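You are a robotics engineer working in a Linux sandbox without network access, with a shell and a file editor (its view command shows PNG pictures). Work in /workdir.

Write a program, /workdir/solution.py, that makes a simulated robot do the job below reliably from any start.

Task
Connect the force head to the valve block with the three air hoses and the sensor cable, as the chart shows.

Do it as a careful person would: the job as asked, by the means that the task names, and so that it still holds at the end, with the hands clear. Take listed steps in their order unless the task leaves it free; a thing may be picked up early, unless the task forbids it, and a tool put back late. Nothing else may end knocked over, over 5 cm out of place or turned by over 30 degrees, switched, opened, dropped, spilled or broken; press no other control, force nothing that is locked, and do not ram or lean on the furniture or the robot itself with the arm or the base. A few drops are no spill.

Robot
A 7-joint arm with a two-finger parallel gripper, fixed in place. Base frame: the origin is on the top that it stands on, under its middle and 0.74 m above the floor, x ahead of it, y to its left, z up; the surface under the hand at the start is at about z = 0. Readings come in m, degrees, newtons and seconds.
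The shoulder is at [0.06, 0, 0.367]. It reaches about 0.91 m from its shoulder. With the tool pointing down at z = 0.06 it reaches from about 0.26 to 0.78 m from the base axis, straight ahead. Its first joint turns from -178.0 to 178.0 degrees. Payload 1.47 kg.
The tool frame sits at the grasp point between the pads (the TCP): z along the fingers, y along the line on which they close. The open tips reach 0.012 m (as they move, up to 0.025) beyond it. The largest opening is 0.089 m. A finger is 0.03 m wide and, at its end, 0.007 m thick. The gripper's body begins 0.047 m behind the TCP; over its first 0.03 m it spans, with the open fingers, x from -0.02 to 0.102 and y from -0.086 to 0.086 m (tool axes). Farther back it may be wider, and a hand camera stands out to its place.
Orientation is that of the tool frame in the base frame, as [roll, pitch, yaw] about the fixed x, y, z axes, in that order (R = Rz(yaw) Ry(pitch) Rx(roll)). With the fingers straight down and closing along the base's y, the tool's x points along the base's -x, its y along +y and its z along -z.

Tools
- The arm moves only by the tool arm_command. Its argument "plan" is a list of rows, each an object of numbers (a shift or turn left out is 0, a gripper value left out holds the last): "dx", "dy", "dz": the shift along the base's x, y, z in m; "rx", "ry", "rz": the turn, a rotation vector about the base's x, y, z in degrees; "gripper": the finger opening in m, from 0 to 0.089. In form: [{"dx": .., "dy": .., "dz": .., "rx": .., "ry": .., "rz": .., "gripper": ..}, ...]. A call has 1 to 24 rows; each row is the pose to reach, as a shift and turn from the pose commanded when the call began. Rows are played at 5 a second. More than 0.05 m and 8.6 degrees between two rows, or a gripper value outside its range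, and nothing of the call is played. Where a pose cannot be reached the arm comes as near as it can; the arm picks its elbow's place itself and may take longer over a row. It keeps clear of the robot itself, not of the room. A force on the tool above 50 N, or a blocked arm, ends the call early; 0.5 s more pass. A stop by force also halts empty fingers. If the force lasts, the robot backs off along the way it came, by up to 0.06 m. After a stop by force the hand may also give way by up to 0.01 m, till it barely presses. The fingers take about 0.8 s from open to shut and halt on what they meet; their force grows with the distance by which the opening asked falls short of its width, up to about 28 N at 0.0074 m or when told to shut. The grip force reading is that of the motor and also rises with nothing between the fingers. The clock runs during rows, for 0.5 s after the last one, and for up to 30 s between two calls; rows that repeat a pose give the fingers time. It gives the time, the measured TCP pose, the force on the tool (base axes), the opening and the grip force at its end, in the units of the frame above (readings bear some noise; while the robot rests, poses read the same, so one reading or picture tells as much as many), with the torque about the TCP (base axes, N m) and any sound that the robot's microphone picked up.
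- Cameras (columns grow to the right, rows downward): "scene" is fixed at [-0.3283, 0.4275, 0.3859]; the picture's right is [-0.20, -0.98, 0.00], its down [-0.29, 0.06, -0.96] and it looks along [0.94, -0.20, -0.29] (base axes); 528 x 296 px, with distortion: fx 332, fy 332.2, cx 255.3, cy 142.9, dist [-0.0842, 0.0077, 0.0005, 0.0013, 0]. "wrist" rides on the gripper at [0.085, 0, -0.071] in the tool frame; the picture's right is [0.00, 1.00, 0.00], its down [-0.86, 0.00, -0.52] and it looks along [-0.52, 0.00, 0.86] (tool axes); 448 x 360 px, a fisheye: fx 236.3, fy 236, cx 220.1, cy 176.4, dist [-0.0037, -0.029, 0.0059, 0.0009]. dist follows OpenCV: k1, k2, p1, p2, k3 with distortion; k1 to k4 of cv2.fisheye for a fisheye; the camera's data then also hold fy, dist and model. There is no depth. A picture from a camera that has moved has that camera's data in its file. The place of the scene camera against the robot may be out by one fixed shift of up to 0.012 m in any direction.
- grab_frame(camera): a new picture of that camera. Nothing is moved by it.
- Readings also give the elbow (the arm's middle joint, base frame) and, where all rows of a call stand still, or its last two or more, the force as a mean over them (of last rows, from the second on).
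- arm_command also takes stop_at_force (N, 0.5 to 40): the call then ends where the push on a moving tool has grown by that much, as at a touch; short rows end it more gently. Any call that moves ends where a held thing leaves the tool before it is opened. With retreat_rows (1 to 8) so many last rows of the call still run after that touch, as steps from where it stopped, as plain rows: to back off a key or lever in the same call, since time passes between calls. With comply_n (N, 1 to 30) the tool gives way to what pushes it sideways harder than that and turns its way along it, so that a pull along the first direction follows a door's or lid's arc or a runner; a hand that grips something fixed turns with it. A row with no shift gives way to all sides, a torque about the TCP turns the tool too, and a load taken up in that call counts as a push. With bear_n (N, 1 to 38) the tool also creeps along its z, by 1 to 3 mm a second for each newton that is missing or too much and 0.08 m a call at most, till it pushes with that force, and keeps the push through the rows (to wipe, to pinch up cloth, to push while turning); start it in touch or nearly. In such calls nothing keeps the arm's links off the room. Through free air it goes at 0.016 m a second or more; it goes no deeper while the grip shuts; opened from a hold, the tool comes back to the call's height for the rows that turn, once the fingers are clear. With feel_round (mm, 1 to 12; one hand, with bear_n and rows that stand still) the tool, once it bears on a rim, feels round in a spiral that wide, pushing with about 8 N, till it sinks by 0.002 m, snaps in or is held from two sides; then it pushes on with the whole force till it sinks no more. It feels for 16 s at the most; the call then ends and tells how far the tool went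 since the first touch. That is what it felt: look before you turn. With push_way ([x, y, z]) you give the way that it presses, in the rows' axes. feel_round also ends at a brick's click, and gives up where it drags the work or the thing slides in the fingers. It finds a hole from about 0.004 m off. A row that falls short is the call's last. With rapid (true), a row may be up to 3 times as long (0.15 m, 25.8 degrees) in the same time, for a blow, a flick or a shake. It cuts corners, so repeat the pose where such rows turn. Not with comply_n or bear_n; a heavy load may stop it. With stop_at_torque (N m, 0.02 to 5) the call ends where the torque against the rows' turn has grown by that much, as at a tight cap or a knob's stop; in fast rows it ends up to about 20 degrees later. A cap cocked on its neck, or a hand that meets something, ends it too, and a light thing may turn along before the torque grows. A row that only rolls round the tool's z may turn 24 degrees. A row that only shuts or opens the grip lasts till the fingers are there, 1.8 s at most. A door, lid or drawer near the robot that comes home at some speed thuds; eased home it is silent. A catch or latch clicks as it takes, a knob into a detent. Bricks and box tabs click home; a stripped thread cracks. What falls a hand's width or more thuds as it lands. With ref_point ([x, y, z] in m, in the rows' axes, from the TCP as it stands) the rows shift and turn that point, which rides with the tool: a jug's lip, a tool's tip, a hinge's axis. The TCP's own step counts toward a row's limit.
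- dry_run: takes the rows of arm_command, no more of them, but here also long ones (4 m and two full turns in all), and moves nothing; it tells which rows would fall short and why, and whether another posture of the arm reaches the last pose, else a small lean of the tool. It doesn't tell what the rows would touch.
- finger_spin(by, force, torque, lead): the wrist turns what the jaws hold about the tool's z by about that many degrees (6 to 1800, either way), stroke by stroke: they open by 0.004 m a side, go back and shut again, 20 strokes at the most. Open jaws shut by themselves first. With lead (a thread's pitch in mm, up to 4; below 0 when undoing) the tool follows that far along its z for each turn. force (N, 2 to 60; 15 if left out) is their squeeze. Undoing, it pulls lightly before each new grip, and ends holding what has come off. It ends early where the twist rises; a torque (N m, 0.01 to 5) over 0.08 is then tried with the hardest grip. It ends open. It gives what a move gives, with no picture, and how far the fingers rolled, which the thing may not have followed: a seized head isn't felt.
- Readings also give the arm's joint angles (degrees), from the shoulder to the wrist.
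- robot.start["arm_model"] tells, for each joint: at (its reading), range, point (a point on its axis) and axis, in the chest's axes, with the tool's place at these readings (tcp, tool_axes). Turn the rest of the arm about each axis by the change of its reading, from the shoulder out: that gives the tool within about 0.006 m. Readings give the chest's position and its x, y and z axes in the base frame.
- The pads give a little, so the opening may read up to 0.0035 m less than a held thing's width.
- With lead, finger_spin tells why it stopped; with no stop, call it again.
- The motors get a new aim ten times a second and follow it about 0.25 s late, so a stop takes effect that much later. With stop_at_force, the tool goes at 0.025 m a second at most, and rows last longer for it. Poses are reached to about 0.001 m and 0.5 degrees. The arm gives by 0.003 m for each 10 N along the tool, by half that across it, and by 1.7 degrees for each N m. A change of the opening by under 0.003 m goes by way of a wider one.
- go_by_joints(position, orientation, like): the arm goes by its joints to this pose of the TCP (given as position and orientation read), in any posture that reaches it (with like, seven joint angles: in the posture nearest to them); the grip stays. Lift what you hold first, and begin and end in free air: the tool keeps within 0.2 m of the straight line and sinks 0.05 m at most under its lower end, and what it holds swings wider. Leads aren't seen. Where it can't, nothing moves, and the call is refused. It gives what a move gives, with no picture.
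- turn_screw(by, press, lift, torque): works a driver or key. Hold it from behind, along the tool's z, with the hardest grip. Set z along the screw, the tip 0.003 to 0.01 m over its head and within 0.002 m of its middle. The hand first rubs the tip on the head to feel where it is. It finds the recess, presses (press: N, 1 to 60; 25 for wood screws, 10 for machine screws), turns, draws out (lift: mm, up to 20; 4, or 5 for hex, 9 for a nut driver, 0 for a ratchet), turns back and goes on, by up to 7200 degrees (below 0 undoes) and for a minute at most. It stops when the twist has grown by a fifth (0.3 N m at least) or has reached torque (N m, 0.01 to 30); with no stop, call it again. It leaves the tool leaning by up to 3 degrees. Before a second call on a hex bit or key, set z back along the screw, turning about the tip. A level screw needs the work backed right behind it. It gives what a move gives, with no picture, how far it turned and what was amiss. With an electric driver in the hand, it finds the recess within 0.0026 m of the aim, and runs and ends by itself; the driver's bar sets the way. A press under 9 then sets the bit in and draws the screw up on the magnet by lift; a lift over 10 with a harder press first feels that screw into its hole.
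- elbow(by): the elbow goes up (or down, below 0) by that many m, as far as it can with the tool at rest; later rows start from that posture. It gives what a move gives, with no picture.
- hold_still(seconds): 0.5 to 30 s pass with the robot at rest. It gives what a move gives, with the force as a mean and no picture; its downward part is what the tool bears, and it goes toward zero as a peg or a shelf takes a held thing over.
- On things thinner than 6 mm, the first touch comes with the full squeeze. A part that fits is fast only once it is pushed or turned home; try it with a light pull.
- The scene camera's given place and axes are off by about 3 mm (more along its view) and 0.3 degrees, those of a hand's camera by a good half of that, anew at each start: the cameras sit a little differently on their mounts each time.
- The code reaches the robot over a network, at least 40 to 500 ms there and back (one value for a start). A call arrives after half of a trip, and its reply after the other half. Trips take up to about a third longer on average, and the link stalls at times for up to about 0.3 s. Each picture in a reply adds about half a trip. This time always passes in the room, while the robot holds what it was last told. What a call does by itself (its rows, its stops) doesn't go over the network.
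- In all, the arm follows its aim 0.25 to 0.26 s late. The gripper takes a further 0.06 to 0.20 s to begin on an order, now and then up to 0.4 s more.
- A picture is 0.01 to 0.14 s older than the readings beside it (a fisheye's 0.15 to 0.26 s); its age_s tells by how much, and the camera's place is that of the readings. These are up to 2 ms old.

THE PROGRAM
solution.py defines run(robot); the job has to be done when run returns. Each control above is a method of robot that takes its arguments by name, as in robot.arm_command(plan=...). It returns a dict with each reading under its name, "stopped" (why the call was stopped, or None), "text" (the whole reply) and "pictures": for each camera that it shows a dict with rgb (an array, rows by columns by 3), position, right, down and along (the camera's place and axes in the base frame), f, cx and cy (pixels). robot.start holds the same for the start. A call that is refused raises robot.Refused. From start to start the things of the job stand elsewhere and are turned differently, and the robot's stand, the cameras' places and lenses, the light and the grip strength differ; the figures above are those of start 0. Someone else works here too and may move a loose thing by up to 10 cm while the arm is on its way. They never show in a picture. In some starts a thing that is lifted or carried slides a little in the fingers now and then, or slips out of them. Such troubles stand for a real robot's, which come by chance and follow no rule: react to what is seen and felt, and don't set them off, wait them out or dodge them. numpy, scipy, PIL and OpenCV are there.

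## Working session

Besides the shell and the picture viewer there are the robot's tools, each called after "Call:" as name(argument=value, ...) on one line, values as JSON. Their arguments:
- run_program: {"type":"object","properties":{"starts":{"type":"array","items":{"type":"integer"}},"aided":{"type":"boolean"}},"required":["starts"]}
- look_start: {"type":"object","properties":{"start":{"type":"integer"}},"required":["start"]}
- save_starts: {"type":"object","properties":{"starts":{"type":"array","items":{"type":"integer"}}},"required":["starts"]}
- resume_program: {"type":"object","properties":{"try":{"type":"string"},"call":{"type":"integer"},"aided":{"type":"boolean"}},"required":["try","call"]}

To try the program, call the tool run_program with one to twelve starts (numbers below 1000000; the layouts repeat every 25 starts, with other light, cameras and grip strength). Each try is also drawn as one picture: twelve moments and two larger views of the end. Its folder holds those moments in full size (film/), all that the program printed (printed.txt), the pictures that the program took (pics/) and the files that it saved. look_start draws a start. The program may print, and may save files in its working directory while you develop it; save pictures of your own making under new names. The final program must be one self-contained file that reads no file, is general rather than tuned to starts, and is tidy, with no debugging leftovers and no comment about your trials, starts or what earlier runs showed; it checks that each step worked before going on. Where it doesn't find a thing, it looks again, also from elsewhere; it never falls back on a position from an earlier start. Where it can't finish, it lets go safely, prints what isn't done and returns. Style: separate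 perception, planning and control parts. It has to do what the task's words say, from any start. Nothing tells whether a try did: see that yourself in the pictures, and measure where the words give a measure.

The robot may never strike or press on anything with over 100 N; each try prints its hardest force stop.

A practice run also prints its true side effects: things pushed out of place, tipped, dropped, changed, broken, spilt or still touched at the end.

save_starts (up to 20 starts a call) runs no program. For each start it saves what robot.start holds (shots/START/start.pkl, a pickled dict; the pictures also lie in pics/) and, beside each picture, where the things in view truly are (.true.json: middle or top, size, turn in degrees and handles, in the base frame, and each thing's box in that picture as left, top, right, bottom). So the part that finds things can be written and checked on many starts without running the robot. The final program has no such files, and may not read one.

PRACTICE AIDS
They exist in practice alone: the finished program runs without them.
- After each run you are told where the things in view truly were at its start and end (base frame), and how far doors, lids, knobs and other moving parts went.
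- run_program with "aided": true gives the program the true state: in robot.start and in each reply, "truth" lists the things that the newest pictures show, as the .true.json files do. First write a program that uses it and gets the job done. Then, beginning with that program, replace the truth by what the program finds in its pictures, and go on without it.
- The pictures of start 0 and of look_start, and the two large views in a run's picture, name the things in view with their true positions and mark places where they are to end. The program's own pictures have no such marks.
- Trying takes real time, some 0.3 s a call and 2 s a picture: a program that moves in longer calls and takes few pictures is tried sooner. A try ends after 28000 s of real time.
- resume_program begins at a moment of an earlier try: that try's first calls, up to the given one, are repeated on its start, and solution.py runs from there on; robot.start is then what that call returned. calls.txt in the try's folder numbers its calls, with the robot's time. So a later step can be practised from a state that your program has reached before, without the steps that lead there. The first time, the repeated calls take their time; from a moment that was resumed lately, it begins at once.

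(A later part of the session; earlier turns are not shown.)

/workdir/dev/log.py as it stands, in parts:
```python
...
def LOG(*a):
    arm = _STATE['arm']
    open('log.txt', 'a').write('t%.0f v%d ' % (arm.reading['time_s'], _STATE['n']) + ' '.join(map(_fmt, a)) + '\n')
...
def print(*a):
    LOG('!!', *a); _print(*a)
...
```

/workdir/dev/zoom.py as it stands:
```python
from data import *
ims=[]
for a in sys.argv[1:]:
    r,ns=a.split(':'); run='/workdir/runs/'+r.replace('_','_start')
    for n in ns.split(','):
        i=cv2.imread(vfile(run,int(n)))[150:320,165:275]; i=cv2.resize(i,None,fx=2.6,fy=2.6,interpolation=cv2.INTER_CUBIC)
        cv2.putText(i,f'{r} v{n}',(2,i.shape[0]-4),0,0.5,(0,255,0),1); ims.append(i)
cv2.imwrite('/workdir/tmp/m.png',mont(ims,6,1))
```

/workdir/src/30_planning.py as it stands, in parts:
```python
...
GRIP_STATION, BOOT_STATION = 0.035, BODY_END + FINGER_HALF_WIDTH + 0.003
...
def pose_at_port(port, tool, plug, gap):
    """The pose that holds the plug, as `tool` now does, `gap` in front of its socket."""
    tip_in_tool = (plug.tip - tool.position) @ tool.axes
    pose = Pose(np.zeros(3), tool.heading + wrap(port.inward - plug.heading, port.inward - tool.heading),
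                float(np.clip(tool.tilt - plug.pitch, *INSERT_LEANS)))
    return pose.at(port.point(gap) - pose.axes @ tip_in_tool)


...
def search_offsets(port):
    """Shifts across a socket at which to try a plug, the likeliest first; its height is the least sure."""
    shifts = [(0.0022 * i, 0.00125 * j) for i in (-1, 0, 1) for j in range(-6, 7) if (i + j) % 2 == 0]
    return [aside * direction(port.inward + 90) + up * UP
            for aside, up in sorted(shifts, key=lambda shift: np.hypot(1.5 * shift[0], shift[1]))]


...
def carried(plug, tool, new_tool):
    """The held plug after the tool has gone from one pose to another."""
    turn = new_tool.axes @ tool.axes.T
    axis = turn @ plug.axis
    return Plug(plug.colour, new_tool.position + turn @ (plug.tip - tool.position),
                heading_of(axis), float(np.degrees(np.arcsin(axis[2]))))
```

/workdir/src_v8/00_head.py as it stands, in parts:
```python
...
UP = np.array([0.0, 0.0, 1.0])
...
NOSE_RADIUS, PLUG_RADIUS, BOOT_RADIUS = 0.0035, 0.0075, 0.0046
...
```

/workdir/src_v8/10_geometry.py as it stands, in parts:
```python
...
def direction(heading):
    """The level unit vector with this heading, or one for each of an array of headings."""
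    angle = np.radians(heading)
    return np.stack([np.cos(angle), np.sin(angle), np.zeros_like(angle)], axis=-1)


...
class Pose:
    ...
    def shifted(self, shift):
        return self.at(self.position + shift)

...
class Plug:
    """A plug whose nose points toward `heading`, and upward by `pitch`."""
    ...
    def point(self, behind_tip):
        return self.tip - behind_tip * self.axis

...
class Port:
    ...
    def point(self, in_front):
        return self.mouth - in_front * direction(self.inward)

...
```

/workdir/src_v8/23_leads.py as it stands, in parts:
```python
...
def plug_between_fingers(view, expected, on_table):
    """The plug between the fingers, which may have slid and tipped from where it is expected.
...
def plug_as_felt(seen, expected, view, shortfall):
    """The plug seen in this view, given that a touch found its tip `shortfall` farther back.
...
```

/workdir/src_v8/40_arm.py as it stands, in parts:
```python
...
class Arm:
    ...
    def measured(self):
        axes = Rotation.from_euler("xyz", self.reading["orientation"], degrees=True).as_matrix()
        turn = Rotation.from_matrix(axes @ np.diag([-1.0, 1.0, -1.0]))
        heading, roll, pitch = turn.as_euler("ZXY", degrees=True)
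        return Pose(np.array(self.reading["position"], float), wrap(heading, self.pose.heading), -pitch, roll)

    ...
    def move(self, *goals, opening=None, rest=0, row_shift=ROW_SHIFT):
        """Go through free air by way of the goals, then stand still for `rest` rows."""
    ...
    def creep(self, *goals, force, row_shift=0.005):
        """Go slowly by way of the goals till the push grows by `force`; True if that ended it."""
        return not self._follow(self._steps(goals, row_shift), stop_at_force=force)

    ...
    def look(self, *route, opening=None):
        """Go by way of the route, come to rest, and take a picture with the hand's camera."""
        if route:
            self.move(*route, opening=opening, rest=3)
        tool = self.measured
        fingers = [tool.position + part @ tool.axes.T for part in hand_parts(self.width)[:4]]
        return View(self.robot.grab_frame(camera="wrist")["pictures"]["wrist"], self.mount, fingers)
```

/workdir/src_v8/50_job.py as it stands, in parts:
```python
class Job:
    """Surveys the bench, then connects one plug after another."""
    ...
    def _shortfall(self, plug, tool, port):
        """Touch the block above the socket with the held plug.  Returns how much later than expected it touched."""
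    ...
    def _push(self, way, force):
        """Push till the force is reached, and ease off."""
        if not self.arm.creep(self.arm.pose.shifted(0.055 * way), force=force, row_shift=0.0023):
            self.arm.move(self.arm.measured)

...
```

```bash
cd /workdir && cat src/00_head.py src/40_arm.py; python dev/t_short.py '035_*' | tail -30
```

```text
"""Hook a force head up to a valve block with three air hoses and a sensor cable.

The program has four parts: geometry, perception (pictures to places), planning
(places to poses) and control (poses to robot calls).  Lengths are in metres and
angles in degrees.  A "lead" is a hose or the cable, with a plug at each end.
"""
import functools
import itertools
from dataclasses import dataclass, field, replace

import cv2
import numpy as np
from scipy import ndimage, optimize
from scipy.spatial.transform import Rotation

COLOURS = ("yellow", "red", "blue", "black")
UP = np.array([0.0, 0.0, 1.0])

# Sizes of the equipment.
SOCKET_PITCH = 0.042
SOCKET_HEIGHT = 0.055
RING_RADII = (0.0062, 0.0105)
BLOCK_HALF_LENGTH = 0.094
BLOCK_DEPTH = 0.095
BLOCK_HEIGHT = 0.11
TABLE_EDGE = 0.305  # in front of the blocks
HOSE_RADIUS = 0.003
HOSE_LENGTH = 0.47
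NOSE_RADIUS, PLUG_RADIUS, BOOT_RADIUS = 0.0035, 0.0075, 0.0046
PLUG_AREA = 0.00065
# Where each part of a plug ends, measured back from the tip of its nose.
NOSE_END, COLLAR_END, BODY_END, BOOT_END = 0.013, 0.019, 0.042, 0.053
BODY_MIDDLE = (COLLAR_END + BODY_END) / 2

# Sizes of the robot.
SHOULDER = np.array([0.06, 0.0, 0.367])
WRIST_REACH, HAND_LENGTH = 0.715, 0.205
CAMERA_IN_TOOL = np.array([0.085, 0.0, -0.071])
CAMERA_LEAN = 31.1
FINGER_REACH = 0.025
FINGER_HALF_WIDTH = 0.015
FINGER_THICKNESS = 0.007
WIDE_OPEN = 0.089



# ============================================================================
# Control
# ============================================================================

# What the opening reads on a plug and on a hose, and forces in newtons.
PLUG_WIDTHS, HOSE_WIDTHS = (0.012, 0.0172), (0.0012, 0.0075)
FEEL_FORCE, PUSH_FORCE, PULL_FORCE = 12, 29, 7


class Trouble(Exception):
    """A step did not work; the hand has to let go and look again."""


class Arm:
    """Moves the tool between poses and keeps track of the pose last commanded.

    `latched` is set by the snap of a plug going home and cleared by the pop of one coming out.
    """

    ROW_SHIFT, ROW_TURN, MOST_ROWS = 0.035, 8.0, 24

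    def __init__(self, robot):
        self.robot = robot
        self.reading = robot.start
        self.mount = np.zeros(6)
        self.latched = False
        self.pose = Pose(np.zeros(3), 0.0)
        self.pose = self.measured

    @property
    def measured(self):
        axes = Rotation.from_euler("xyz", self.reading["orientation"], degrees=True).as_matrix()
        turn = Rotation.from_matrix(axes @ np.diag([-1.0, 1.0, -1.0]))
        heading, roll, pitch = turn.as_euler("ZXY", degrees=True)
        return Pose(np.array(self.reading["position"], float), wrap(heading, self.pose.heading), -pitch, roll)

    @property
    def force(self):
        return np.array(self.reading.get("mean force", self.reading["wrist_force"]), float)

    @property
    def width(self):
        return self.reading["width"]

    def _row(self, pose, opening):
        turn = Rotation.from_matrix(pose.axes @ self.pose.axes.T).as_rotvec(degrees=True)
        row = dict(zip(("dx", "dy", "dz", "rx", "ry", "rz"),
                       map(float, np.r_[pose.position - self.pose.position, turn])))
        if opening is not None:
            row["gripper"] = float(opening)
        return row

    def _steps(self, goals, row_shift):
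        steps, last = [], self.pose
        for goal in goals:
            turn = np.linalg.norm([goal.heading - last.heading, goal.tilt - last.tilt,
                                   goal.roll - last.roll])
            count = int(np.ceil(max(np.linalg.norm(goal.position - last.position) / row_shift,
                                    turn / self.ROW_TURN, 1)))
            steps += [last.toward(goal, k / count) for k in range(1, count + 1)]
            last = goal
        return steps

    def _play(self, steps, opening=None, **options):
        """One call.  Returns whether it ran to its end."""
        corners = np.array([pose.position for pose in (self.pose, *steps)])
        self.reading = self.robot.arm_command(
            plan=[self._row(step, opening) for step in steps], **options)
        text, heard = self.reading["text"], str(self.reading.get("heard"))
        if "snap" in heard or "pop" in heard:
            self.latched = heard.rfind("snap") > heard.rfind("pop")
        stopped = self.reading["stopped"] or ("stop_at_force" in options and "out of reach" in text)
        self.pose = self.measured if stopped or "commanded pose is now the measured" in text else steps[-1]
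        if "commanded pose now lies on the row's line" in text:
            path = np.linspace(corners[:-1], corners[1:], 30).reshape(-1, 3)
            self.pose = self.pose.at(path[np.argmin(np.linalg.norm(path - self.pose.position, axis=1))])
        return not stopped

    def _follow(self, steps, opening=None, **options):
        """As many calls as the steps need, none of which turns by half a turn.  Whether all ran."""
        while steps:
            count = self.MOST_ROWS
            while abs(steps[:count][-1].heading - self.pose.heading) > 170:
                count -= 1
            if not self._play(steps[:count], opening, **options):
                return False
            steps = steps[count:]
        return True

    def move(self, *goals, opening=None, rest=0, row_shift=ROW_SHIFT):
        """Go through free air by way of the goals, then stand still for `rest` rows."""
        if not self._follow(self._steps(goals, row_shift) + [goals[-1]] * rest, opening):
            raise Trouble("a move was stopped: " + str(self.reading["stopped"]))
        reached = self.measured
        miss = np.linalg.norm(reached.position - self.pose.position)
        if miss > 0.012 or (rest > 1 and (miss > 0.0035 or np.abs(reached.axes - self.pose.axes).max() > 0.02)):
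            self.pose = reached
        if miss > 0.012:
            raise Trouble("the arm fell short of a pose")

    def creep(self, *goals, force, row_shift=0.005):
        """Go slowly by way of the goals till the push grows by `force`; True if that ended it."""
        return not self._follow(self._steps(goals, row_shift), stop_at_force=force)

    def grip(self, opening):
        self._play([self.pose] * 3, opening)
        return self.width

    def unfold(self, pose):
        """Go to a pose by the joints, elbow up and with the wrist's range around it."""
        bearing = heading_of(pose.position - SHOULDER)
        posture = [bearing, -10, 0, 115, 0, 70, bearing - pose.heading - 180]
        orientation = Rotation.from_matrix(pose.axes).as_euler("xyz", degrees=True)
        self.reading = self.robot.go_by_joints(position=pose.position.tolist(),
                                               orientation=orientation.tolist(), like=posture)
        self.pose = pose
        if self.reading["stopped"]:
            self.pose = self.measured

    def centre_elbow(self):
        """Undo the elbow's drift to one side, which would shorten the reach toward the base."""
        if abs(self.reading["joint angles"][2]) > 10:
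            self.unfold(self.pose)

    def look(self, *route, opening=None):
        """Go by way of the route, come to rest, and take a picture with the hand's camera."""
        if route:
            self.move(*route, opening=opening, rest=3)
        tool = self.measured
        fingers = [tool.position + part @ tool.axes.T for part in hand_parts(self.width)[:4]]
        return View(self.robot.grab_frame(camera="wrist")["pictures"]["wrist"], self.mount, fingers)
96 snapped 95 first try 87
yellow short 1.10+-0.76 z 0.19+-0.87 hz 0.14+-0.62 first 23 24
red short 0.51+-1.28 z -0.06+-0.39 hz -0.02+-0.34 first 24 24
blue short 1.10+-1.40 z -0.34+-0.87 hz 0.07+-0.62 first 20 23
black short -0.31+-0.76 z -0.49+-0.60 hz 0.08+-0.44 first 20 24
-9 -1 8 z -0.05+-0.28 first 7 hz 0.34
-1 0 18 z -0.23+-0.59 first 17 hz 0.22
0 1 39 z 0.04+-0.75 first 37 hz 0.14
1 1.7 19 z -0.13+-0.41 first 19 hz -0.11
1.7 2.4 3 z -1.50+-1.39 first 1 hz -0.15
2.4 3.2 5 z -0.65+-0.72 first 4 hz -0.45
3.2 9 3 z -0.99+-1.09 first 2 hz -0.30
612 v29 black -1 p0/0 hz0.4 s0.75 short -1.5 4 [(9.56, 0.074)] [(13.899999999999999, True, 0.27)]
612 v45 blue 1 p0/0 hz-1.7 s0.60 short 5.0 1 [(9.71, 0.13)] [(14.4, True, -0.52)]
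613 v28 yellow -1 p-10/0 hz0.7 s0.41 short -0.6 1 [(10.55, -0.0446)] [(14.1, True, 0.24)]
615 v50 blue 1 p0/0 hz1.4 s0.86 short 4.8 2 [(10.0, -2.47)] [(13.799999999999999, True, -2.51)]
616 v37 red 1 p0/0 hz-0.6 s0.56 short 3.9 1 [(11.43, -0.62)] [(14.0, True, -0.65)]
618 v17 red -1 p0/0 hz-0.0 s0.90 short 0.5 19 [(0.1, 9.65)] []
627 v52 blue 1 p-10/0 hz0.1 s0.50 short 1.2 1 [(9.34, -0.57)] [(18.700000000000003, True, 0.28)]
```

```bash
cd /workdir && grep -v option runs/035_start618/log.txt | sed -n '/v15/,/v19/p' | cut -c1-200 | head -50; python dev/zoom.py 035_618:16,17; grep -c "" runs/035_start618/replies.txt
```

```text
t92 v15 seen G(0.153 0.316 t0 h-188 st0.035 f-188 r40) 0.39 [49.90 -5.70 24.90 157.70 5.40 27.60 77.50]
t98 v15 down 0.30 0.0000 [0.0000 -0.40 -0.30]
t103 v16 astride -0.27 0 0.85
t105 v16 grip [0.15 0.32 0.0264] 0.0148
t111 v17 held [-0.87 0.0949 -0.0409] 0 -0.63 0.90 0.0148 [17.00 2.00 11.00 155.40 -0.80 22.80 -61.40]
t117 v17 short 0.47 -1.40 0.0148
t118 v17 out 19.18
t121 v17 felt 1.93 [0.18 -1.93 0.83]
t125 v17 felt 0.26 [0.35 -0.27 -2.31]
t128 v17 felt 0.0318 [0.39 -0.0322 3.82]
t131 v17 felt 0.20 [-3.07 -0.20 -0.82]
t134 v17 felt 2.40 [-0.0699 -2.40 0.25]
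t138 v17 felt 0.76 [1.54 -0.76 -0.23]
t141 v17 felt 0.30 [3.06 -0.30 2.97]
t145 v17 felt 0.0377 [-1.89 -0.0361 -3.27]
t148 v17 felt 0.0995 [-3.18 -0.0967 3.85]
t151 v17 felt 0.47 [1.04 -0.47 -3.01]
t155 v17 felt -0.13 [1.81 0.13 4.29]
t158 v17 felt 0.13 [-0.20 -0.13 -4.07]
t162 v17 felt 0.0990 [-0.23 -0.0988 6.75]
t165 v17 felt 0.10 [-2.40 -0.0991 -5.85]
t169 v17 felt 0.0350 [-1.93 -0.0333 6.91]
t172 v17 felt 0.13 [2.00 -0.13 -4.97]
t176 v17 felt 0.23 [2.00 -0.23 7.03]
t179 v17 felt 0.20 [-0.56 -0.20 -7.33]
t183 v17 felt 0.10 [0.38 -0.10 9.65]
t183 v17 !! Trouble with the red lead's plug on the near block: the plug did not go into its socket.
t214 v19 plan blue -1 G(0.193 0.355 t0 h-187 st0.035 f-187 r0) None
4365
```

View /workdir/tmp/m.png

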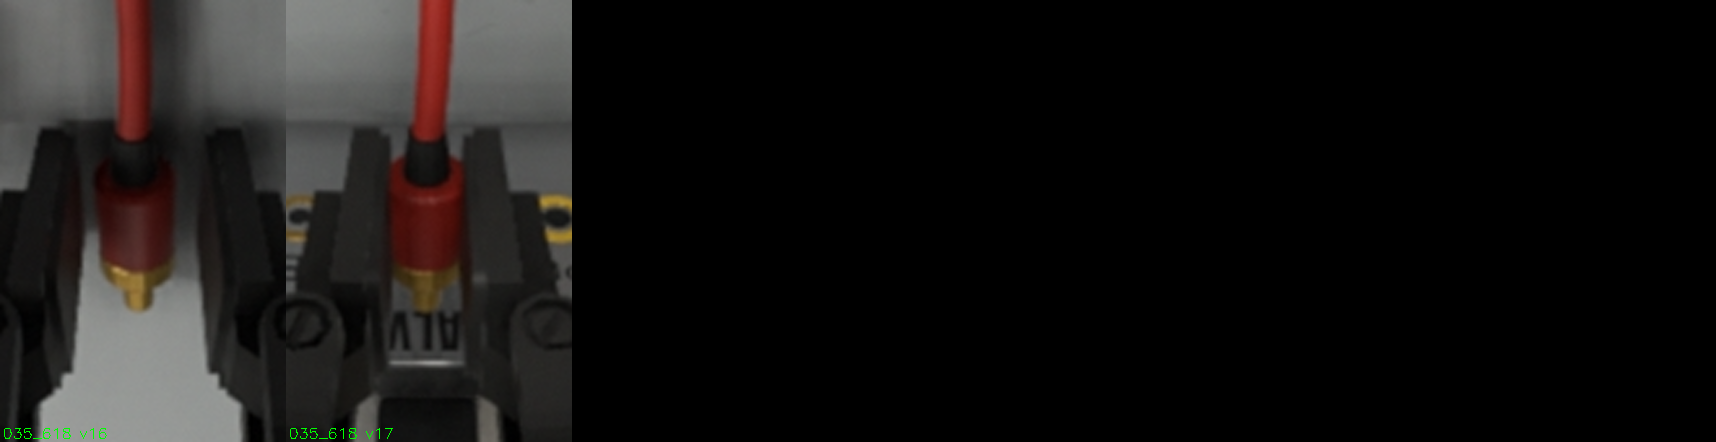

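```bash
cd /workdir && head -c 1500 runs/035_start618/replies.txt; echo; grep -n "time_s: 1\(1[7-9]\|2[0-2]\|3[2-5]\)\." -B6 -A8 runs/035_start618/replies.txt | cut -c1-260 | head -120
```

```text
--- 0.380 0.280 0.420 h0 0.089 {}
time_s: 1.6
position: [0.3799, 0.2805, 0.4219]
orientation: [-179.9, 0.2, 179.9]
wrist_force: [0.0, -0.1, -0.1]
torque: [0.01, 0.01, 0.01]
width: 0.0887
finger_force: 0.0
joint angles: [32.5, -10.7, 8.0, 112.6, 1.3, 77.8, -139.9]
elbow: [0.0544, 0.0035, 0.6634]
joints allow a turn about the tool's z of: [320.0, -30.0]
chest position: [-0.0, 0.0, 0.367]
chest axes: [[1.0, 0.0, 0.0], [0.0, 1.0, 0.0], [0.0, 0.0, 1.0]]
--- 0.420 0.300 0.250 h-75 None {}
time_s: 6.3
position: [0.4214, 0.2999, 0.2509]
orientation: [-179.8, 19.9, 105.0]
wrist_force: [0.2, -0.1, 0.6]
mean force: [0.17, -0.02, -0.61]
torque: [0.02, 0.0, 0.01]
width: 0.0887
finger_force: 0.2
joint angles: [43.0, 12.8, 4.4, 113.6, -19.3, 66.1, -47.7]
elbow: [0.1428, 0.0825, 0.6427]
joints allow a turn about the tool's z of: [230.0, -130.0]
chest position: [-0.0, 0.0, 0.367]
chest axes: [[1.0, 0.0, 0.0], [0.0, 1.0, 0.0], [0.0, 0.0, 1.0]]
--- 0.382 0.148 0.186 h-132 None {}
time_s: 9.8
position: [0.3819, 0.147, 0.1864]
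orientation: [-179.7, 12.1, 48.2]
wrist_force: [-0.5, 0.3, 0.2]
mean force: [0.41, -0.39, -0.12]
torque: [0.0, 0.02, -0.02]
width: 0.0887
finger_force: 0.1
joint angles: [31.9, -0.1, -5.2, 141.1, -5.4, 50.5, -17.6]
elbow: [0.107, 0.0251, 0.6642]
joints allow a turn about the tool's z of: [190.0, -150.0]
chest position: [-0.0, 0.0, 0.367]
chest axes: [[1.0, 0.0, 0.0], [0.0, 1.0, 0.0], [0.0, 0.0, 1.0]]
--- 0.334 0.146 0.145 h-90 None {}
time_s: 12.6
position: [0.3327, 0.147, 
500-elbow: [0.1478, 0.0337, 0.6488]
501-joints allow a turn about the tool's z of: [290.0, -160.0]
502-chest position: [-0.0, 0.0, 0.367]
503-chest axes: [[1.0, 0.0, 0.0], [0.0, 1.0, 0.0], [0.0, 0.0, 1.0]]
504-stopped in row 12: the force on the tool changed by as much as was asked; the commanded pose now lies on the row's line, as far along as the tool got
505---- 0.361 0.146 0.091 h-89 None {}
506:time_s: 117.7
507-position: [0.3612, 0.1453, 0.0917]
508-orientation: [179.8, -0.2, 90.7]
509-wrist_force: [0.0, -0.1, 0.0]
510-torque: [0.0, 0.02, 0.0]
511-width: 0.0148
512-finger_force: 27.7
513-joint angles: [15.8, 8.4, 8.9, 156.7, -4.7, 14.7, -61.6]
514-elbow: [0.1494, 0.0332, 0.6495]
515-joints allow a turn about the tool's z of: [290.0, -160.0]
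516-chest position: [-0.0, 0.0, 0.367]
517-chest axes: [[1.0, 0.0, 0.0], [0.0, 1.0, 0.0], [0.0, 0.0, 1.0]]
518---- 0.361 0.146 0.074 h-89 None {'stop_at_force': 15}
519:time_s: 119.3
520-position: [0.3614, 0.1462, 0.074]
521-orientation: [-179.7, 0.1, 90.7]
522-wrist_force: [-0.1, -1.0, -0.1]
523-torque: [-0.04, 0.01, 0.0]
524-width: 0.0148
525-finger_force: 27.9
526-joint angles: [17.0, 12.9, 7.1, 155.6, -7.5, 11.9, -59.4]
527-elbow: [0.1685, 0.0387, 0.641]
528-joints allow a turn about the tool's z of: [290.0, -160.0]
529-chest position: [-0.0, 0.0, 0.367]
530-chest axes: [[1.0, 0.0, 0.0], [0.0, 1.0, 0.0], [0.0, 0.0, 1.0]]
531---- 0.361 0.091 0.074 h-89 None {'stop_at_force': 12}
532:time_s: 121.4
533-position: [0.3607, 0.1371, 0.0748]
534-orientation: [180.0, -0.1, 90.8]
535-wrist_force: [-0.3, 0.3, -1.3]
536-torque: [0.06, 0.02, 0.01]
537-width: 0.0148
538-finger_force: 28.2
539-joint angles: [15.6, 12.1, 7.2, 156.8, -7.3, 11.2, -61.0]
540-elbow: [0.1697, 0.0395, 0.6439]
541-joints allow a turn about the tool's z of: [290.0, -160.0]
542-chest position: [-0.0, 0.0, 0.367]
543-chest axes: [[1.0, 0.0, 0.0], [0.0, 1.0, 0.0], [0.0, 0.0, 1.0]]
544-stopped in row 7: the force on the tool changed by as much as was asked; the commanded pose now lies on the row's line, as far along as the tool got
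545---- 0.361 0.146 0.071 h-89 None {'stop_at_force': 15}
546:time_s: 122.6
547-position: [0.3606, 0.1458, 0.0716]
548-orientation: [-179.6, 0.2, 90.3]
549-wrist_force: [0.0, 0.0, 0.3]
550-torque: [0.0, -0.02, 0.01]
551-width: 0.0148
552-finger_force: 27.9
553-joint angles: [17.3, 13.3, 6.8, 155.7, -7.8, 11.6, -58.6]
554-elbow: [0.1729, 0.0413, 0.6414]
--
621-elbow: [0.1672, 0.0349, 0.6422]
622-joints allow a turn about the tool's z of: [290.0, -160.0]
623-chest position: [-0.0, 0.0, 0.367]
624-chest axes: [[1.0, 0.0, 0.0], [0.0, 1.0, 0.0], [0.0, 0.0, 1.0]]
625-stopped in row 8: the force on the tool changed by as much as was asked; the commanded pose now lies on the row's line, as far along as the tool got
626---- 0.358 0.146 0.075 h-89 None {'stop_at_force': 15}
627:time_s: 132.5
628-position: [0.3591, 0.1455, 0.0753]
629-orientation: [-179.9, 0.3, 90.6]
630-wrist_force: [0.4, -0.1, -0.3]
631-torque: [-0.01, -0.01, -0.02]
632-width: 0.0148
633-finger_force: 27.8
634-joint angles: [17.0, 12.3, 7.2, 156.2, -8.3, 12.0, -58.4]
635-elbow: [0.1659, 0.0359, 0.6433]
636-joints allow a turn about the tool's z of: [290.0, -160.0]
637-chest position: [-0.0, 0.0, 0.367]
638-chest axes: [[1.0, 0.0, 0.0], [0.0, 1.0, 0.0], [0.0, 0.0, 1.0]]
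639---- 0.358 0.091 0.075 h-89 None {'stop_at_force': 12}
640:time_s: 134.4
641-position: [0.3605, 0.1367, 0.0741]
642-orientation: [179.8, 0.1, 90.6]
643-wrist_force: [1.4, -1.1, -3.2]
644-torque: [0.12, -0.03, 0.09]
645-width: 0.0148
646-finger_force: 27.9
647-joint angles: [15.8, 12.3, 6.8, 156.9, -8.6, 11.0, -59.7]
648-elbow: [0.1667, 0.0371, 0.6433]
649-joints allow a turn about the tool's z of: [290.0, -160.0]
650-chest position: [-0.0, 0.0, 0.367]
651-chest axes: [[1.0, 0.0, 0.0], [0.0, 1.0, 0.0], [0.0, 0.0, 1.0]]
652-stopped in row 6: the force on the tool changed by as much as was asked; the commanded pose now lies on the row's line, as far along as the tool got
653---- 0.363 0.146 0.073 h-89 None {'stop_at_force': 15}
654:time_s: 135.8
655-position: [0.3633, 0.1473, 0.0731]
656-orientation: [179.9, 0.3, 90.5]
657-wrist_force: [0.6, 0.1, -0.3]
658-torque: [0.0, -0.02, -0.04]
659-width: 0.0148
660-finger_force: 27.9
661-joint angles: [17.3, 13.3, 6.7, 155.3, -9.1, 11.6, -57.7]
662-elbow: [0.168, 0.041, 0.641]
```

```bash
cd /workdir && grep -h " felt " runs/0{20,22,24,31,35}_start*/log.txt | awk '{print $4}' | python -c "
import sys,numpy as np
d=np.array([float(x) for x in sys.stdin]); print(len(d)); 
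h,e=np.histogram(d,[-9,-1,0,0.5,1,1.5,2,2.5,3,3.5,4,4.5,5,6,7,8,9,10,11,12,20])
for a,b in zip(e,h): print(a,b)
"; grep -A1 -E " felt (1\.[2-9]|[2-7]\.)" runs/0{31,35}_start*/log.txt | cut -c1-150
```

```text
636
-9.0 11
-1.0 39
0.0 63
0.5 8
1.0 8
1.5 6
2.0 6
2.5 12
3.0 1
3.5 2
4.0 1
4.5 1
5.0 2
6.0 2
7.0 16
8.0 39
9.0 146
10.0 129
11.0 83
12.0 61
runs/031_start601/log.txt:t309 v35 felt 7.54 [0.0379 -7.54 -2.90]
runs/031_start601/log.txt-t313 v35 pushed 0.0180 True [0.74 -17.99 -0.30] 17.80
--
runs/031_start602/log.txt:t390 v39 felt 1.52 [0.18 -1.52 0.61]
runs/031_start602/log.txt-t395 v39 felt 16.58 [0.82 -16.58 -1.72]
--
runs/031_start606/log.txt:t360 v29 felt 4.74 [-0.21 -4.74 4.91]
runs/031_start606/log.txt-t362 v29 pushed 0.0077 False [-0.49 -7.74 3.93] 0.10
--
runs/031_start608/log.txt:t355 v32 felt 2.01 [1.65 -1.20 0.0850]
runs/031_start608/log.txt-t358 v32 felt 0.0429 [-0.36 -0.42 -3.45]
runs/031_start608/log.txt:t362 v32 felt 2.02 [1.58 -1.27 0.57]
runs/031_start608/log.txt-t365 v32 felt 0.16 [-1.85 -2.08 -1.58]
--
runs/031_start608/log.txt:t371 v32 felt 2.64 [2.01 -1.72 -0.38]
runs/031_start608/log.txt-t376 v32 felt 12.83 [9.15 -8.99 -0.11]
--
runs/031_start608/log.txt:t923 v82 felt 2.31 [1.47 -1.79 4.77]
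runs/031_start608/log.txt-t927 v82 felt 0.0641 [3.33 3.25 -5.04]
--
runs/031_start608/log.txt:t946 v82 felt 7.54 [5.23 -5.43 4.88]
runs/031_start608/log.txt-t950 v82 pushed 0.0151 True [11.02 -10.40 2.73] 6.80
--
runs/031_start611/log.txt:t194 v21 felt 2.54 [1.91 -1.68 0.81]
runs/031_start611/log.txt-t198 v21 felt 0.0426 [0.37 0.31 -2.66]
--
runs/031_start611/log.txt:t384 v33 felt 1.86 [1.07 -1.56 3.23]
runs/031_start611/log.txt-t388 v33 felt -0.0758 [-1.57 -1.46 -2.26]
--
runs/031_start611/log.txt:t404 v33 felt 7.40 [5.09 -5.38 4.35]
runs/031_start611/log.txt-t407 v33 pushed 0.0150 True [10.76 -10.49 2.09] -0.40
--
runs/035_start612/log.txt:t313 v29 felt 1.42 [-0.17 -1.42 0.70]
runs/035_start612/log.txt:t316 v29 felt 2.03 [0.27 -2.03 -0.41]
runs/035_start612/log.txt-t320 v29 felt 0.13 [-0.13 -0.13 2.30]
--
runs/035_start613/log.txt:t371 v32 felt 7.77 [-0.68 -7.77 -2.19]
runs/035_start613/log.txt-t374 v32 pushed 0.0139 True [-0.68 -13.94 -1.86] -0.0000
--
runs/035_start618/log.txt:t121 v17 felt 1.93 [0.18 -1.93 0.83]
runs/035_start618/log.txt-t125 v17 felt 0.26 [0.35 -0.27 -2.31]
--
runs/035_start618/log.txt:t134 v17 felt 2.40 [-0.0699 -2.40 0.25]
runs/035_start618/log.txt-t138 v17 felt 0.76 [1.54 -0.76 -0.23]
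--
runs/035_start620/log.txt:t338 v31 felt 4.17 [0.12 -4.17 -0.82]
runs/035_start620/log.txt-t342 v31 felt 8.20 [0.48 -8.20 -0.68]
```

```bash
cd /workdir && cat dev/res.py dev/log.py dev/mk.sh dev/t_step.py; ls tmp/*.py; cat tmp/body.py 2>/dev/null
```

```text
# res.py run:view [body.py] -> solution.py that goes on from the state at that view; prints the call number
import sys,pickle,glob,os,numpy as np
r,n=sys.argv[1].split(':'); n=int(n); run='/workdir/runs/'+r.replace('_','_start')
d=pickle.load(open(f'{run}/v{n:03d}.pkl','rb'))
def lit(x): return 'np.array(%r)'%x.tolist() if isinstance(x,np.ndarray) else repr(float(x)) if isinstance(x,np.floating) else repr(x)
src=''.join(open(f).read() for f in sorted(glob.glob('/workdir/src/*.py')))+open('/workdir/dev/log.py').read()
src+=f'''
def _survey(self):
    self.arm.mount = {lit(d['mount'])}
    self.arm.pose = Pose(np.zeros(3), {lit(d['tool']['heading'])}); self.arm.pose = self.arm.measured
    self.bench = Bench([{', '.join('Block(%s, %s)'%(lit(b['centre']),lit(b['inward'])) for b in d['blocks'])}])
    self.ports = ports_of(self.bench, {{'yellow':[0,3],'red':[1,2],'blue':[2,0],'black':[3,1]}})
    self.bench.filled = {{p for p in self.ports if (p.colour, p.side) in {[(p['colour'],p['side']) for p in d['filled']]}}}
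Job.survey = _survey
'''
if len(sys.argv)>2: src+=open(sys.argv[2]).read()
open('/workdir/solution.py','w').write(src)
L=[l for l in open(run+'/calls.txt') if 'grab_frame' in l]
print('resume at call',int(L[n-1].split()[0])-1,L[n-1])


import pickle
_STATE = {'robot': None, 'n': 0, 'arm': None}
def _fmt(x):
    if isinstance(x, Grasp): return 'G(%.3f %.3f t%.0f h%.0f st%.3f f%.0f r%.0f)' % (*x.place[:2], x.pose.tilt, x.heading, x.station, x.facing, x.run_in*1000)
    if isinstance(x, Pose): return '%.3f %.3f %.3f h%.0f' % (*x.position, x.heading)
    if isinstance(x, Plug): return 'Plug(%s h%.1f s%.2f)' % (_fmt(x.point(0.026)), x.heading, x.score)
    if isinstance(x, (float, np.floating)): return '%.4f' % x if abs(x) < 0.1 else '%.2f' % x
    if isinstance(x, (np.ndarray, list)): return '[' + ' '.join(map(_fmt, x)) + ']'
    return str(x)
def LOG(*a):
    arm = _STATE['arm']
    open('log.txt', 'a').write('t%.0f v%d ' % (arm.reading['time_s'], _STATE['n']) + ' '.join(map(_fmt, a)) + '\n')
_print = print
def print(*a):
    LOG('!!', *a); _print(*a)
_init = Arm.__init__
def _init2(self, robot):
    _init(self, robot); _STATE['arm'] = self
Arm.__init__ = _init2
_look = Arm.look
def _look2(self, *route, **k):
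    v = _look(self, *route, **k); _STATE['n'] += 1
    job = _STATE.get('job'); b = job.bench if job else None
    pickle.dump(dict(mount=self.mount, width=self.width, tool=vars(self.measured), q=self.reading['joint angles'],
                     blocks=b and [vars(x) for x in b.blocks], filled=b and [vars(p) for p in b.filled]), open('v%03d.pkl' % _STATE['n'], 'wb'))
    return v
Arm.look = _look2
_jinit = Job.__init__
def _jinit2(self, robot):
    _jinit(self, robot); _STATE['job'] = self
Job.__init__ = _jinit2
_play0 = Arm._play
def _play2(self, steps, opening=None, **o):
    r = _play0(self, steps, opening, **o)
    open('replies.txt', 'a').write('--- %s %s %s\n%s\n' % (_fmt(steps[-1]), opening, o, self.reading['text']))
    return r
Arm._play = _play2
cd /workdir && cat src/*.py dev/log.py > solution.py && python -m pyflakes solution.py 2>/dev/null; python -c "import solution"
# t_step.py cols scale run:view:side ...
from data import *
import time
W={'yellow':[0,3],'red':[1,2],'blue':[2,0],'black':[3,1]}
def f(x):
    if isinstance(x,S.Grasp): return 'G(%.3f %.3f t%.0f h%.0f s%.0f r%.0f)'%(*x.place[:2],x.pose.tilt,x.heading,x.station*1e3,x.run_in*1e3)
    if isinstance(x,S.Plug): return 'P(%.2f %.2f h%.0f)'%(*x.middle[:2],x.heading)
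    if isinstance(x,list): return '['+' '.join(map(f,x))+']'
    return '%.2f'%x if isinstance(x,float) else str(x)
if os.environ.get('V'): S.LOG=lambda *a: print(*map(f,a))
def box(im,v,g,col,pose=None):
    c=(pose or g.landing).fingertips
    for s in (-1,1):
        P=np.array([(x,s*y,0) for x,y in ((-.015,g.opening/2),(.015,g.opening/2),(.015,g.opening/2+.007),(-.015,g.opening/2+.007),(-.015,g.opening/2))])
        drawpath(im,v,S.level(c+S.turned(P,g.heading)),SC,col)
SC=float(sys.argv[2]); ims=[]
for a in sys.argv[3:]:
    r,n,side=a.split(':'); run='/workdir/runs/'+r.replace('_','_start'); side=int(side)
    v,bench=vload(run,int(n)); t0=time.time(); M=S.TableMap(v,bench)
    ports=[p for p in S.ports_of(bench,W) if p.side==side and not any(q.side==side and q.colour==p.colour for q in bench.filled)]
    sg=[s for s in (S.sight(p,M) for p in ports) if s]; t1=time.time()
    st=S.next_step(sg,{p:S.Record() for p in ports},None)
    print(a,'->',st and (st.port.colour,f(st.grasp),f(st.rest),round(st.hardship,2)),round(t1-t0,1),round(time.time()-t1,1))
    im=cv2.resize(u8(v.rgb),None,fx=SC,fy=SC,interpolation=cv2.INTER_CUBIC)
    for s in sg:
        drawpath(im,v,S.level(s.end.hose,bench.hose_height(s.port.colour,s.end.hose)[:,None]-0.004),SC,(255,255,255))
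        if s.end.plug: drawplug(im,v,s.end.plug,SC)
    if st:
        box(im,v,st.grasp,(0,255,0))
        if st.rest: box(im,v,st.rest,(255,0,255)); drawpath(im,v,np.array([st.rest.place,st.plug_place]),SC,(255,0,255))
    cv2.putText(im,a,(2,im.shape[0]-int(110*SC)),0,0.5,(0,255,0),1); ims.append(im[:int(260*SC)])
cv2.imwrite('tmp/m.png',mont(ims,int(sys.argv[1]),1))
tmp/body.py
tmp/built.py
tmp/lib.py
tmp/p.py
def _tr(self,colour,p):
    r=self.robot.grab_frame(camera='wrist')
    for t in r.get('truth',[]):
        if ('coupling' in t['name'] or 'connector' in t['name']) and colour in t['name'] and np.linalg.norm(np.array(t['centre'])-p.middle)<0.05: LOG('truth',t['centre'],t['tilt']-90,'est',p.point(0.026)*1000,p.pitch)
_tp=Job._take_plug
def _tp2(self,colour):
    p=_tp(self,colour); _tr(self,colour,p)
    return p
Job._take_plug=_tp2
_sf=Job._shortfall
def _sf2(self,plug,tool,port):
    _tr(self,plug.colour,plug); return _sf(self,plug,tool,port)
Job._shortfall=_sf2
_in=Job._insert
def _in2(self,plug,tool,port):
    _tr(self,plug.colour,carried(plug,tool,self.arm.measured)); return _in(self,plug,tool,port)
Job._insert=_in2
Job.connect_all=lambda self: self.fill_block(-1)
```

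```bash
cd /workdir && cat > tmp/body2.py <<'EOF'
def _tr(self,colour,p):
    r=self.robot.grab_frame(camera='wrist')
    for t in r.get('truth',[]):
        if ('coupling' in t['name'] or 'connector' in t['name']) and colour in t['name'] and np.linalg.norm(np.array(t['centre'])-p.middle)<0.05: LOG('truth',t['centre'],t['tilt']-90,t.get('turn'),'est',p.point(0.026)*1000,p.pitch,p.heading)
def _ca(self):
    arm=self.arm
    port=[p for p in self.ports if (p.colour,p.side)==(COL,SIDE)][0]
    view=arm.look(arm.pose); tool=arm.measured
    expected=Plug(port.colour, tool.fingertips+(PLUG_RADIUS-0.001)*UP+GRIP_STATION*direction(tool.heading), tool.heading)
    plug = plug_between_fingers(view, expected, on_table=False)
    _tr(self,COL,plug)
    plug = plug_as_felt(plug, expected, view, self._shortfall(plug, tool, port))
    inward=direction(port.inward)
    def off(): return (carried(plug, tool, arm.measured).tip - port.mouth)*1000
    LOG('mouth',port.mouth*1000,port.inward)
    for offset in search_offsets(port)[:1]:
        start = pose_at_port(port, tool, plug, 0.007).shifted(offset)
        arm.creep(start, start, force=15)
        _tr(self,COL,carried(plug, tool, arm.measured))
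        for k in range(4):
            self._push(inward, 12+3*k)
            LOG('felt',off(),arm.force,arm.reading['torque'],arm.measured.tilt,arm.measured.roll,arm.measured.heading)
            _tr(self,COL,carried(plug, tool, arm.measured))
            if off()@inward>4.5: break
            arm.move(arm.measured)
Job.connect_all=_ca
COL,SIDE='red',-1
EOF
python dev/res.py 035_618:17 tmp/body2.py
```

```text
resume at call 53 54 111.1 s grab_frame
```

Call:
resume_program(try="035_start618", call=53, aided=true)

```text
start 618: the program ran to its end; ended at 125 s after 10 calls; force stops 0; side effects: al red hose b is still touched; picture: runs/036_start618/film.png
truly, at the start (base frame, m): red air hose middle [0.4, 0.282, 0.005]; red coupling middle [0.654, 0.24, 0.008], turned 171.0 degrees; red coupling middle [0.144, 0.318, 0.007], turned 77.0 degrees; blue air hose middle [0.441, 0.333, 0.004]; blue coupling middle [0.698, 0.308, 0.007], turned 81.0 degrees; blue coupling middle [0.184, 0.357, 0.007], turned 80.0 degrees; yellow sensor cable middle [0.581, 0.238, 0.006]; yellow connector middle [0.821, 0.251, 0.007], turned 81.0 degrees; yellow connector middle [0.443, 0.082, 0.012], turned -7.0 degrees; black air hose middle [0.427, 0.185, 0.004]; black coupling middle [0.681, 0.143, 0.007], turned 73.0 degrees; black coupling middle [0.172, 0.229, 0.007], turned 74.0 degrees
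truly, at the end (base frame, m): red air hose middle [0.493, 0.259, 0.018]; red coupling middle [0.714, 0.213, 0.008], turned -118.0 degrees; red coupling middle [0.361, 0.119, 0.055], turned 32.0 degrees; blue air hose middle [0.441, 0.333, 0.004]; blue coupling middle [0.698, 0.308, 0.007], turned 80.0 degrees; blue coupling middle [0.184, 0.357, 0.007], turned 79.0 degrees; yellow sensor cable middle [0.583, 0.238, 0.006]; yellow connector middle [0.822, 0.25, 0.007], turned 80.0 degrees; yellow connector middle [0.443, 0.078, 0.012], turned -11.0 degrees; black air hose middle [0.466, 0.173, 0.004]; black coupling middle [0.721, 0.138, 0.007], turned 77.0 degrees; black coupling middle [0.212, 0.221, 0.007], turned 73.0 degrees
Not done: the yellow lead's plug on the near block; the red lead's plug on the near block; the blue lead's plug on the near block; the black lead's plug on the near block; the yellow lead's plug on the far block; the red lead's plug on the far block; the blue lead's plug on the far block; the black lead's plug on the far block
```

```bash
cd /workdir && cat runs/036_start618/log.txt; grep -E "^---|position: |wrist_force|stopped|heard" runs/036_start618/replies.txt | grep -v chest | cut -c1-200
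```

```text
t112 v1 truth [0.36 0.15 0.11] 0 None est [359.63 152.75 105.95] 0 -90.56
t119 v1 short 0.78 -1.50 0.0147
t120 v1 mouth [360.14 104.89 55.00] -90.05
t121 v1 truth [0.36 0.14 0.0560] 0 None est [359.70 137.29 56.01] 0.1000 -90.06
t124 v1 felt [-0.31 -11.36 0.28] [0.30 -3.60 -0.20] [-0.0700 -0.0300 0.0000] 0.30 -0.30 -89.50
t124 v1 truth [0.36 0.12 0.0550] 0 None est [359.94 119.53 55.14] 0.30 -90.26
t124 v1 !! Not done: the yellow lead's plug on the near block; the red lead's plug on the near block; the blue lead's plug on the near block; the black lead's plug on the near block; the yellow lead's plug on the far block; the red lead's plug on the far block; the blue lead's plug on the far block; the black lead's plug on the far block
--- 0.361 0.162 0.125 h-90 None {}
position: [0.3606, 0.1615, 0.1247]
wrist_force: [-0.5, 0.1, -0.5]
--- 0.361 0.148 0.091 h-89 None {'stop_at_force': 10}
position: [0.3609, 0.1471, 0.0902]
wrist_force: [-0.1, 0.3, 0.8]
--- 0.361 0.124 0.091 h-89 None {'stop_at_force': 4}
position: [0.3598, 0.1388, 0.0908]
wrist_force: [0.6, 1.5, -0.5]
stopped in row 13: the force on the tool changed by as much as was asked; the commanded pose now lies on the row's line, as far along as the tool got
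--- 0.361 0.146 0.091 h-89 None {}
position: [0.3609, 0.1452, 0.0919]
wrist_force: [-0.6, 0.2, 0.1]
--- 0.361 0.146 0.074 h-89 None {'stop_at_force': 15}
position: [0.3606, 0.1453, 0.0745]
wrist_force: [-1.0, 0.0, -0.5]
--- 0.361 0.091 0.074 h-89 None {'stop_at_force': 12}
position: [0.3609, 0.1276, 0.0736]
wrist_force: [0.3, -3.6, -0.2]
stopped in row 11: the force on the tool changed by as much as was asked; the commanded pose now lies on the row's line, as far along as the tool got
```

```bash
cd /workdir && grep -E " 1(21|34)\.4 s" runs/035_start618/calls.txt | cut -c1-150; cat > tmp/body3.py <<'EOF'
def _ca(self):
    arm=self.arm
    inward=direction(-90.0)
    LOG('at',arm.measured.position*1000)
    for k in range(4):
        arm.move(arm.measured)
        self._push(inward, 12+3*k)
        LOG('felt',arm.measured.position*1000,arm.force,arm.reading['torque'],arm.measured.tilt,arm.measured.roll,arm.measured.heading)
        if arm.measured.position[1]<0.133: break
Job.connect_all=_ca
EOF
python dev/res.py 035_618:17 tmp/body3.py
```

```text
59 121.4 s arm_command
67 134.4 s arm_command
resume at call 53 54 111.1 s grab_frame
```

Call:
resume_program(try="035_start618", call=59)

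```text
start 618: the program ran to its end; ended at 124 s after 2 calls; force stops 0; side effects: al red hose b is still touched; picture: runs/037_start618/film.png
truly, at the start (base frame, m): red air hose middle [0.4, 0.282, 0.005]; red coupling middle [0.654, 0.24, 0.008], turned 171.0 degrees; red coupling middle [0.144, 0.318, 0.007], turned 77.0 degrees; blue air hose middle [0.441, 0.333, 0.004]; blue coupling middle [0.698, 0.308, 0.007], turned 81.0 degrees; blue coupling middle [0.184, 0.357, 0.007], turned 80.0 degrees; yellow sensor cable middle [0.581, 0.238, 0.006]; yellow connector middle [0.821, 0.251, 0.007], turned 81.0 degrees; yellow connector middle [0.443, 0.082, 0.012], turned -7.0 degrees; black air hose middle [0.427, 0.185, 0.004]; black coupling middle [0.681, 0.143, 0.007], turned 73.0 degrees; black coupling middle [0.172, 0.229, 0.007], turned 74.0 degrees
truly, at the end (base frame, m): red air hose middle [0.493, 0.258, 0.018]; red coupling middle [0.714, 0.213, 0.008], turned -118.0 degrees; red coupling middle [0.361, 0.119, 0.055], turned -47.0 degrees; blue air hose middle [0.441, 0.333, 0.004]; blue coupling middle [0.698, 0.308, 0.007], turned 81.0 degrees; blue coupling middle [0.184, 0.357, 0.007], turned 79.0 degrees; yellow sensor cable middle [0.583, 0.238, 0.006]; yellow connector middle [0.822, 0.25, 0.007], turned 80.0 degrees; yellow connector middle [0.443, 0.078, 0.012], turned -11.0 degrees; black air hose middle [0.466, 0.173, 0.004]; black coupling middle [0.721, 0.138, 0.007], turned 77.0 degrees; black coupling middle [0.212, 0.221, 0.007], turned 73.0 degrees
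Not done: the yellow lead's plug on the near block; the red lead's plug on the near block; the blue lead's plug on the near block; the black lead's plug on the near block; the yellow lead's plug on the far block; the red lead's plug on the far block; the blue lead's plug on the far block; the black lead's plug on the far block
```

Call:
resume_program(try="035_start618", call=67)

```text
start 618: the program ran to its end; ended at 137 s after 2 calls; force stops 0; side effects: al red hose b is still touched; picture: runs/038_start618/film.png
truly, at the start (base frame, m): red air hose middle [0.4, 0.282, 0.005]; red coupling middle [0.654, 0.24, 0.008], turned 171.0 degrees; red coupling middle [0.144, 0.318, 0.007], turned 77.0 degrees; blue air hose middle [0.441, 0.333, 0.004]; blue coupling middle [0.698, 0.308, 0.007], turned 81.0 degrees; blue coupling middle [0.184, 0.357, 0.007], turned 80.0 degrees; yellow sensor cable middle [0.581, 0.238, 0.006]; yellow connector middle [0.821, 0.251, 0.007], turned 81.0 degrees; yellow connector middle [0.443, 0.082, 0.012], turned -7.0 degrees; black air hose middle [0.427, 0.185, 0.004]; black coupling middle [0.681, 0.143, 0.007], turned 73.0 degrees; black coupling middle [0.172, 0.229, 0.007], turned 74.0 degrees
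truly, at the end (base frame, m): red air hose middle [0.493, 0.259, 0.019]; red coupling middle [0.714, 0.214, 0.008], turned -118.0 degrees; red coupling middle [0.361, 0.121, 0.055], turned -123.0 degrees; blue air hose middle [0.441, 0.333, 0.004]; blue coupling middle [0.698, 0.308, 0.007], turned 81.0 degrees; blue coupling middle [0.184, 0.357, 0.007], turned 80.0 degrees; yellow sensor cable middle [0.583, 0.238, 0.006]; yellow connector middle [0.822, 0.25, 0.007], turned 80.0 degrees; yellow connector middle [0.443, 0.078, 0.012], turned -11.0 degrees; black air hose middle [0.466, 0.173, 0.004]; black coupling middle [0.721, 0.138, 0.007], turned 77.0 degrees; black coupling middle [0.212, 0.221, 0.007], turned 73.0 degrees
Not done: the yellow lead's plug on the near block; the red lead's plug on the near block; the blue lead's plug on the near block; the black lead's plug on the near block; the yellow lead's plug on the far block; the red lead's plug on the far block; the blue lead's plug on the far block; the black lead's plug on the far block
```

```bash
cd /workdir && cat runs/037_start618/log.txt runs/038_start618/log.txt | cut -c1-200
```

```text
t121 v0 at [360.60 137.20 74.70]
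t124 v0 felt [360.70 126.90 74.20] [-0.70 -3.00 0.0000] [-0.10 -0.0500 -0.0100] -0.10 -0.1000 -89.40
t124 v0 !! Not done: the yellow lead's plug on the near block; the red lead's plug on the near block; the blue lead's plug on the near block; the black lead's plug on the near block; the yellow lead's
t134 v0 at [360.40 136.90 74.00]
t137 v0 felt [360.10 129.20 74.20] [4.90 -1.80 -5.10] [0.14 -0.0800 0.18] -0.20 0.60 -89.10
t137 v0 !! Not done: the yellow lead's plug on the near block; the red lead's plug on the near block; the blue lead's plug on the near block; the black lead's plug on the near block; the yellow lead's
```

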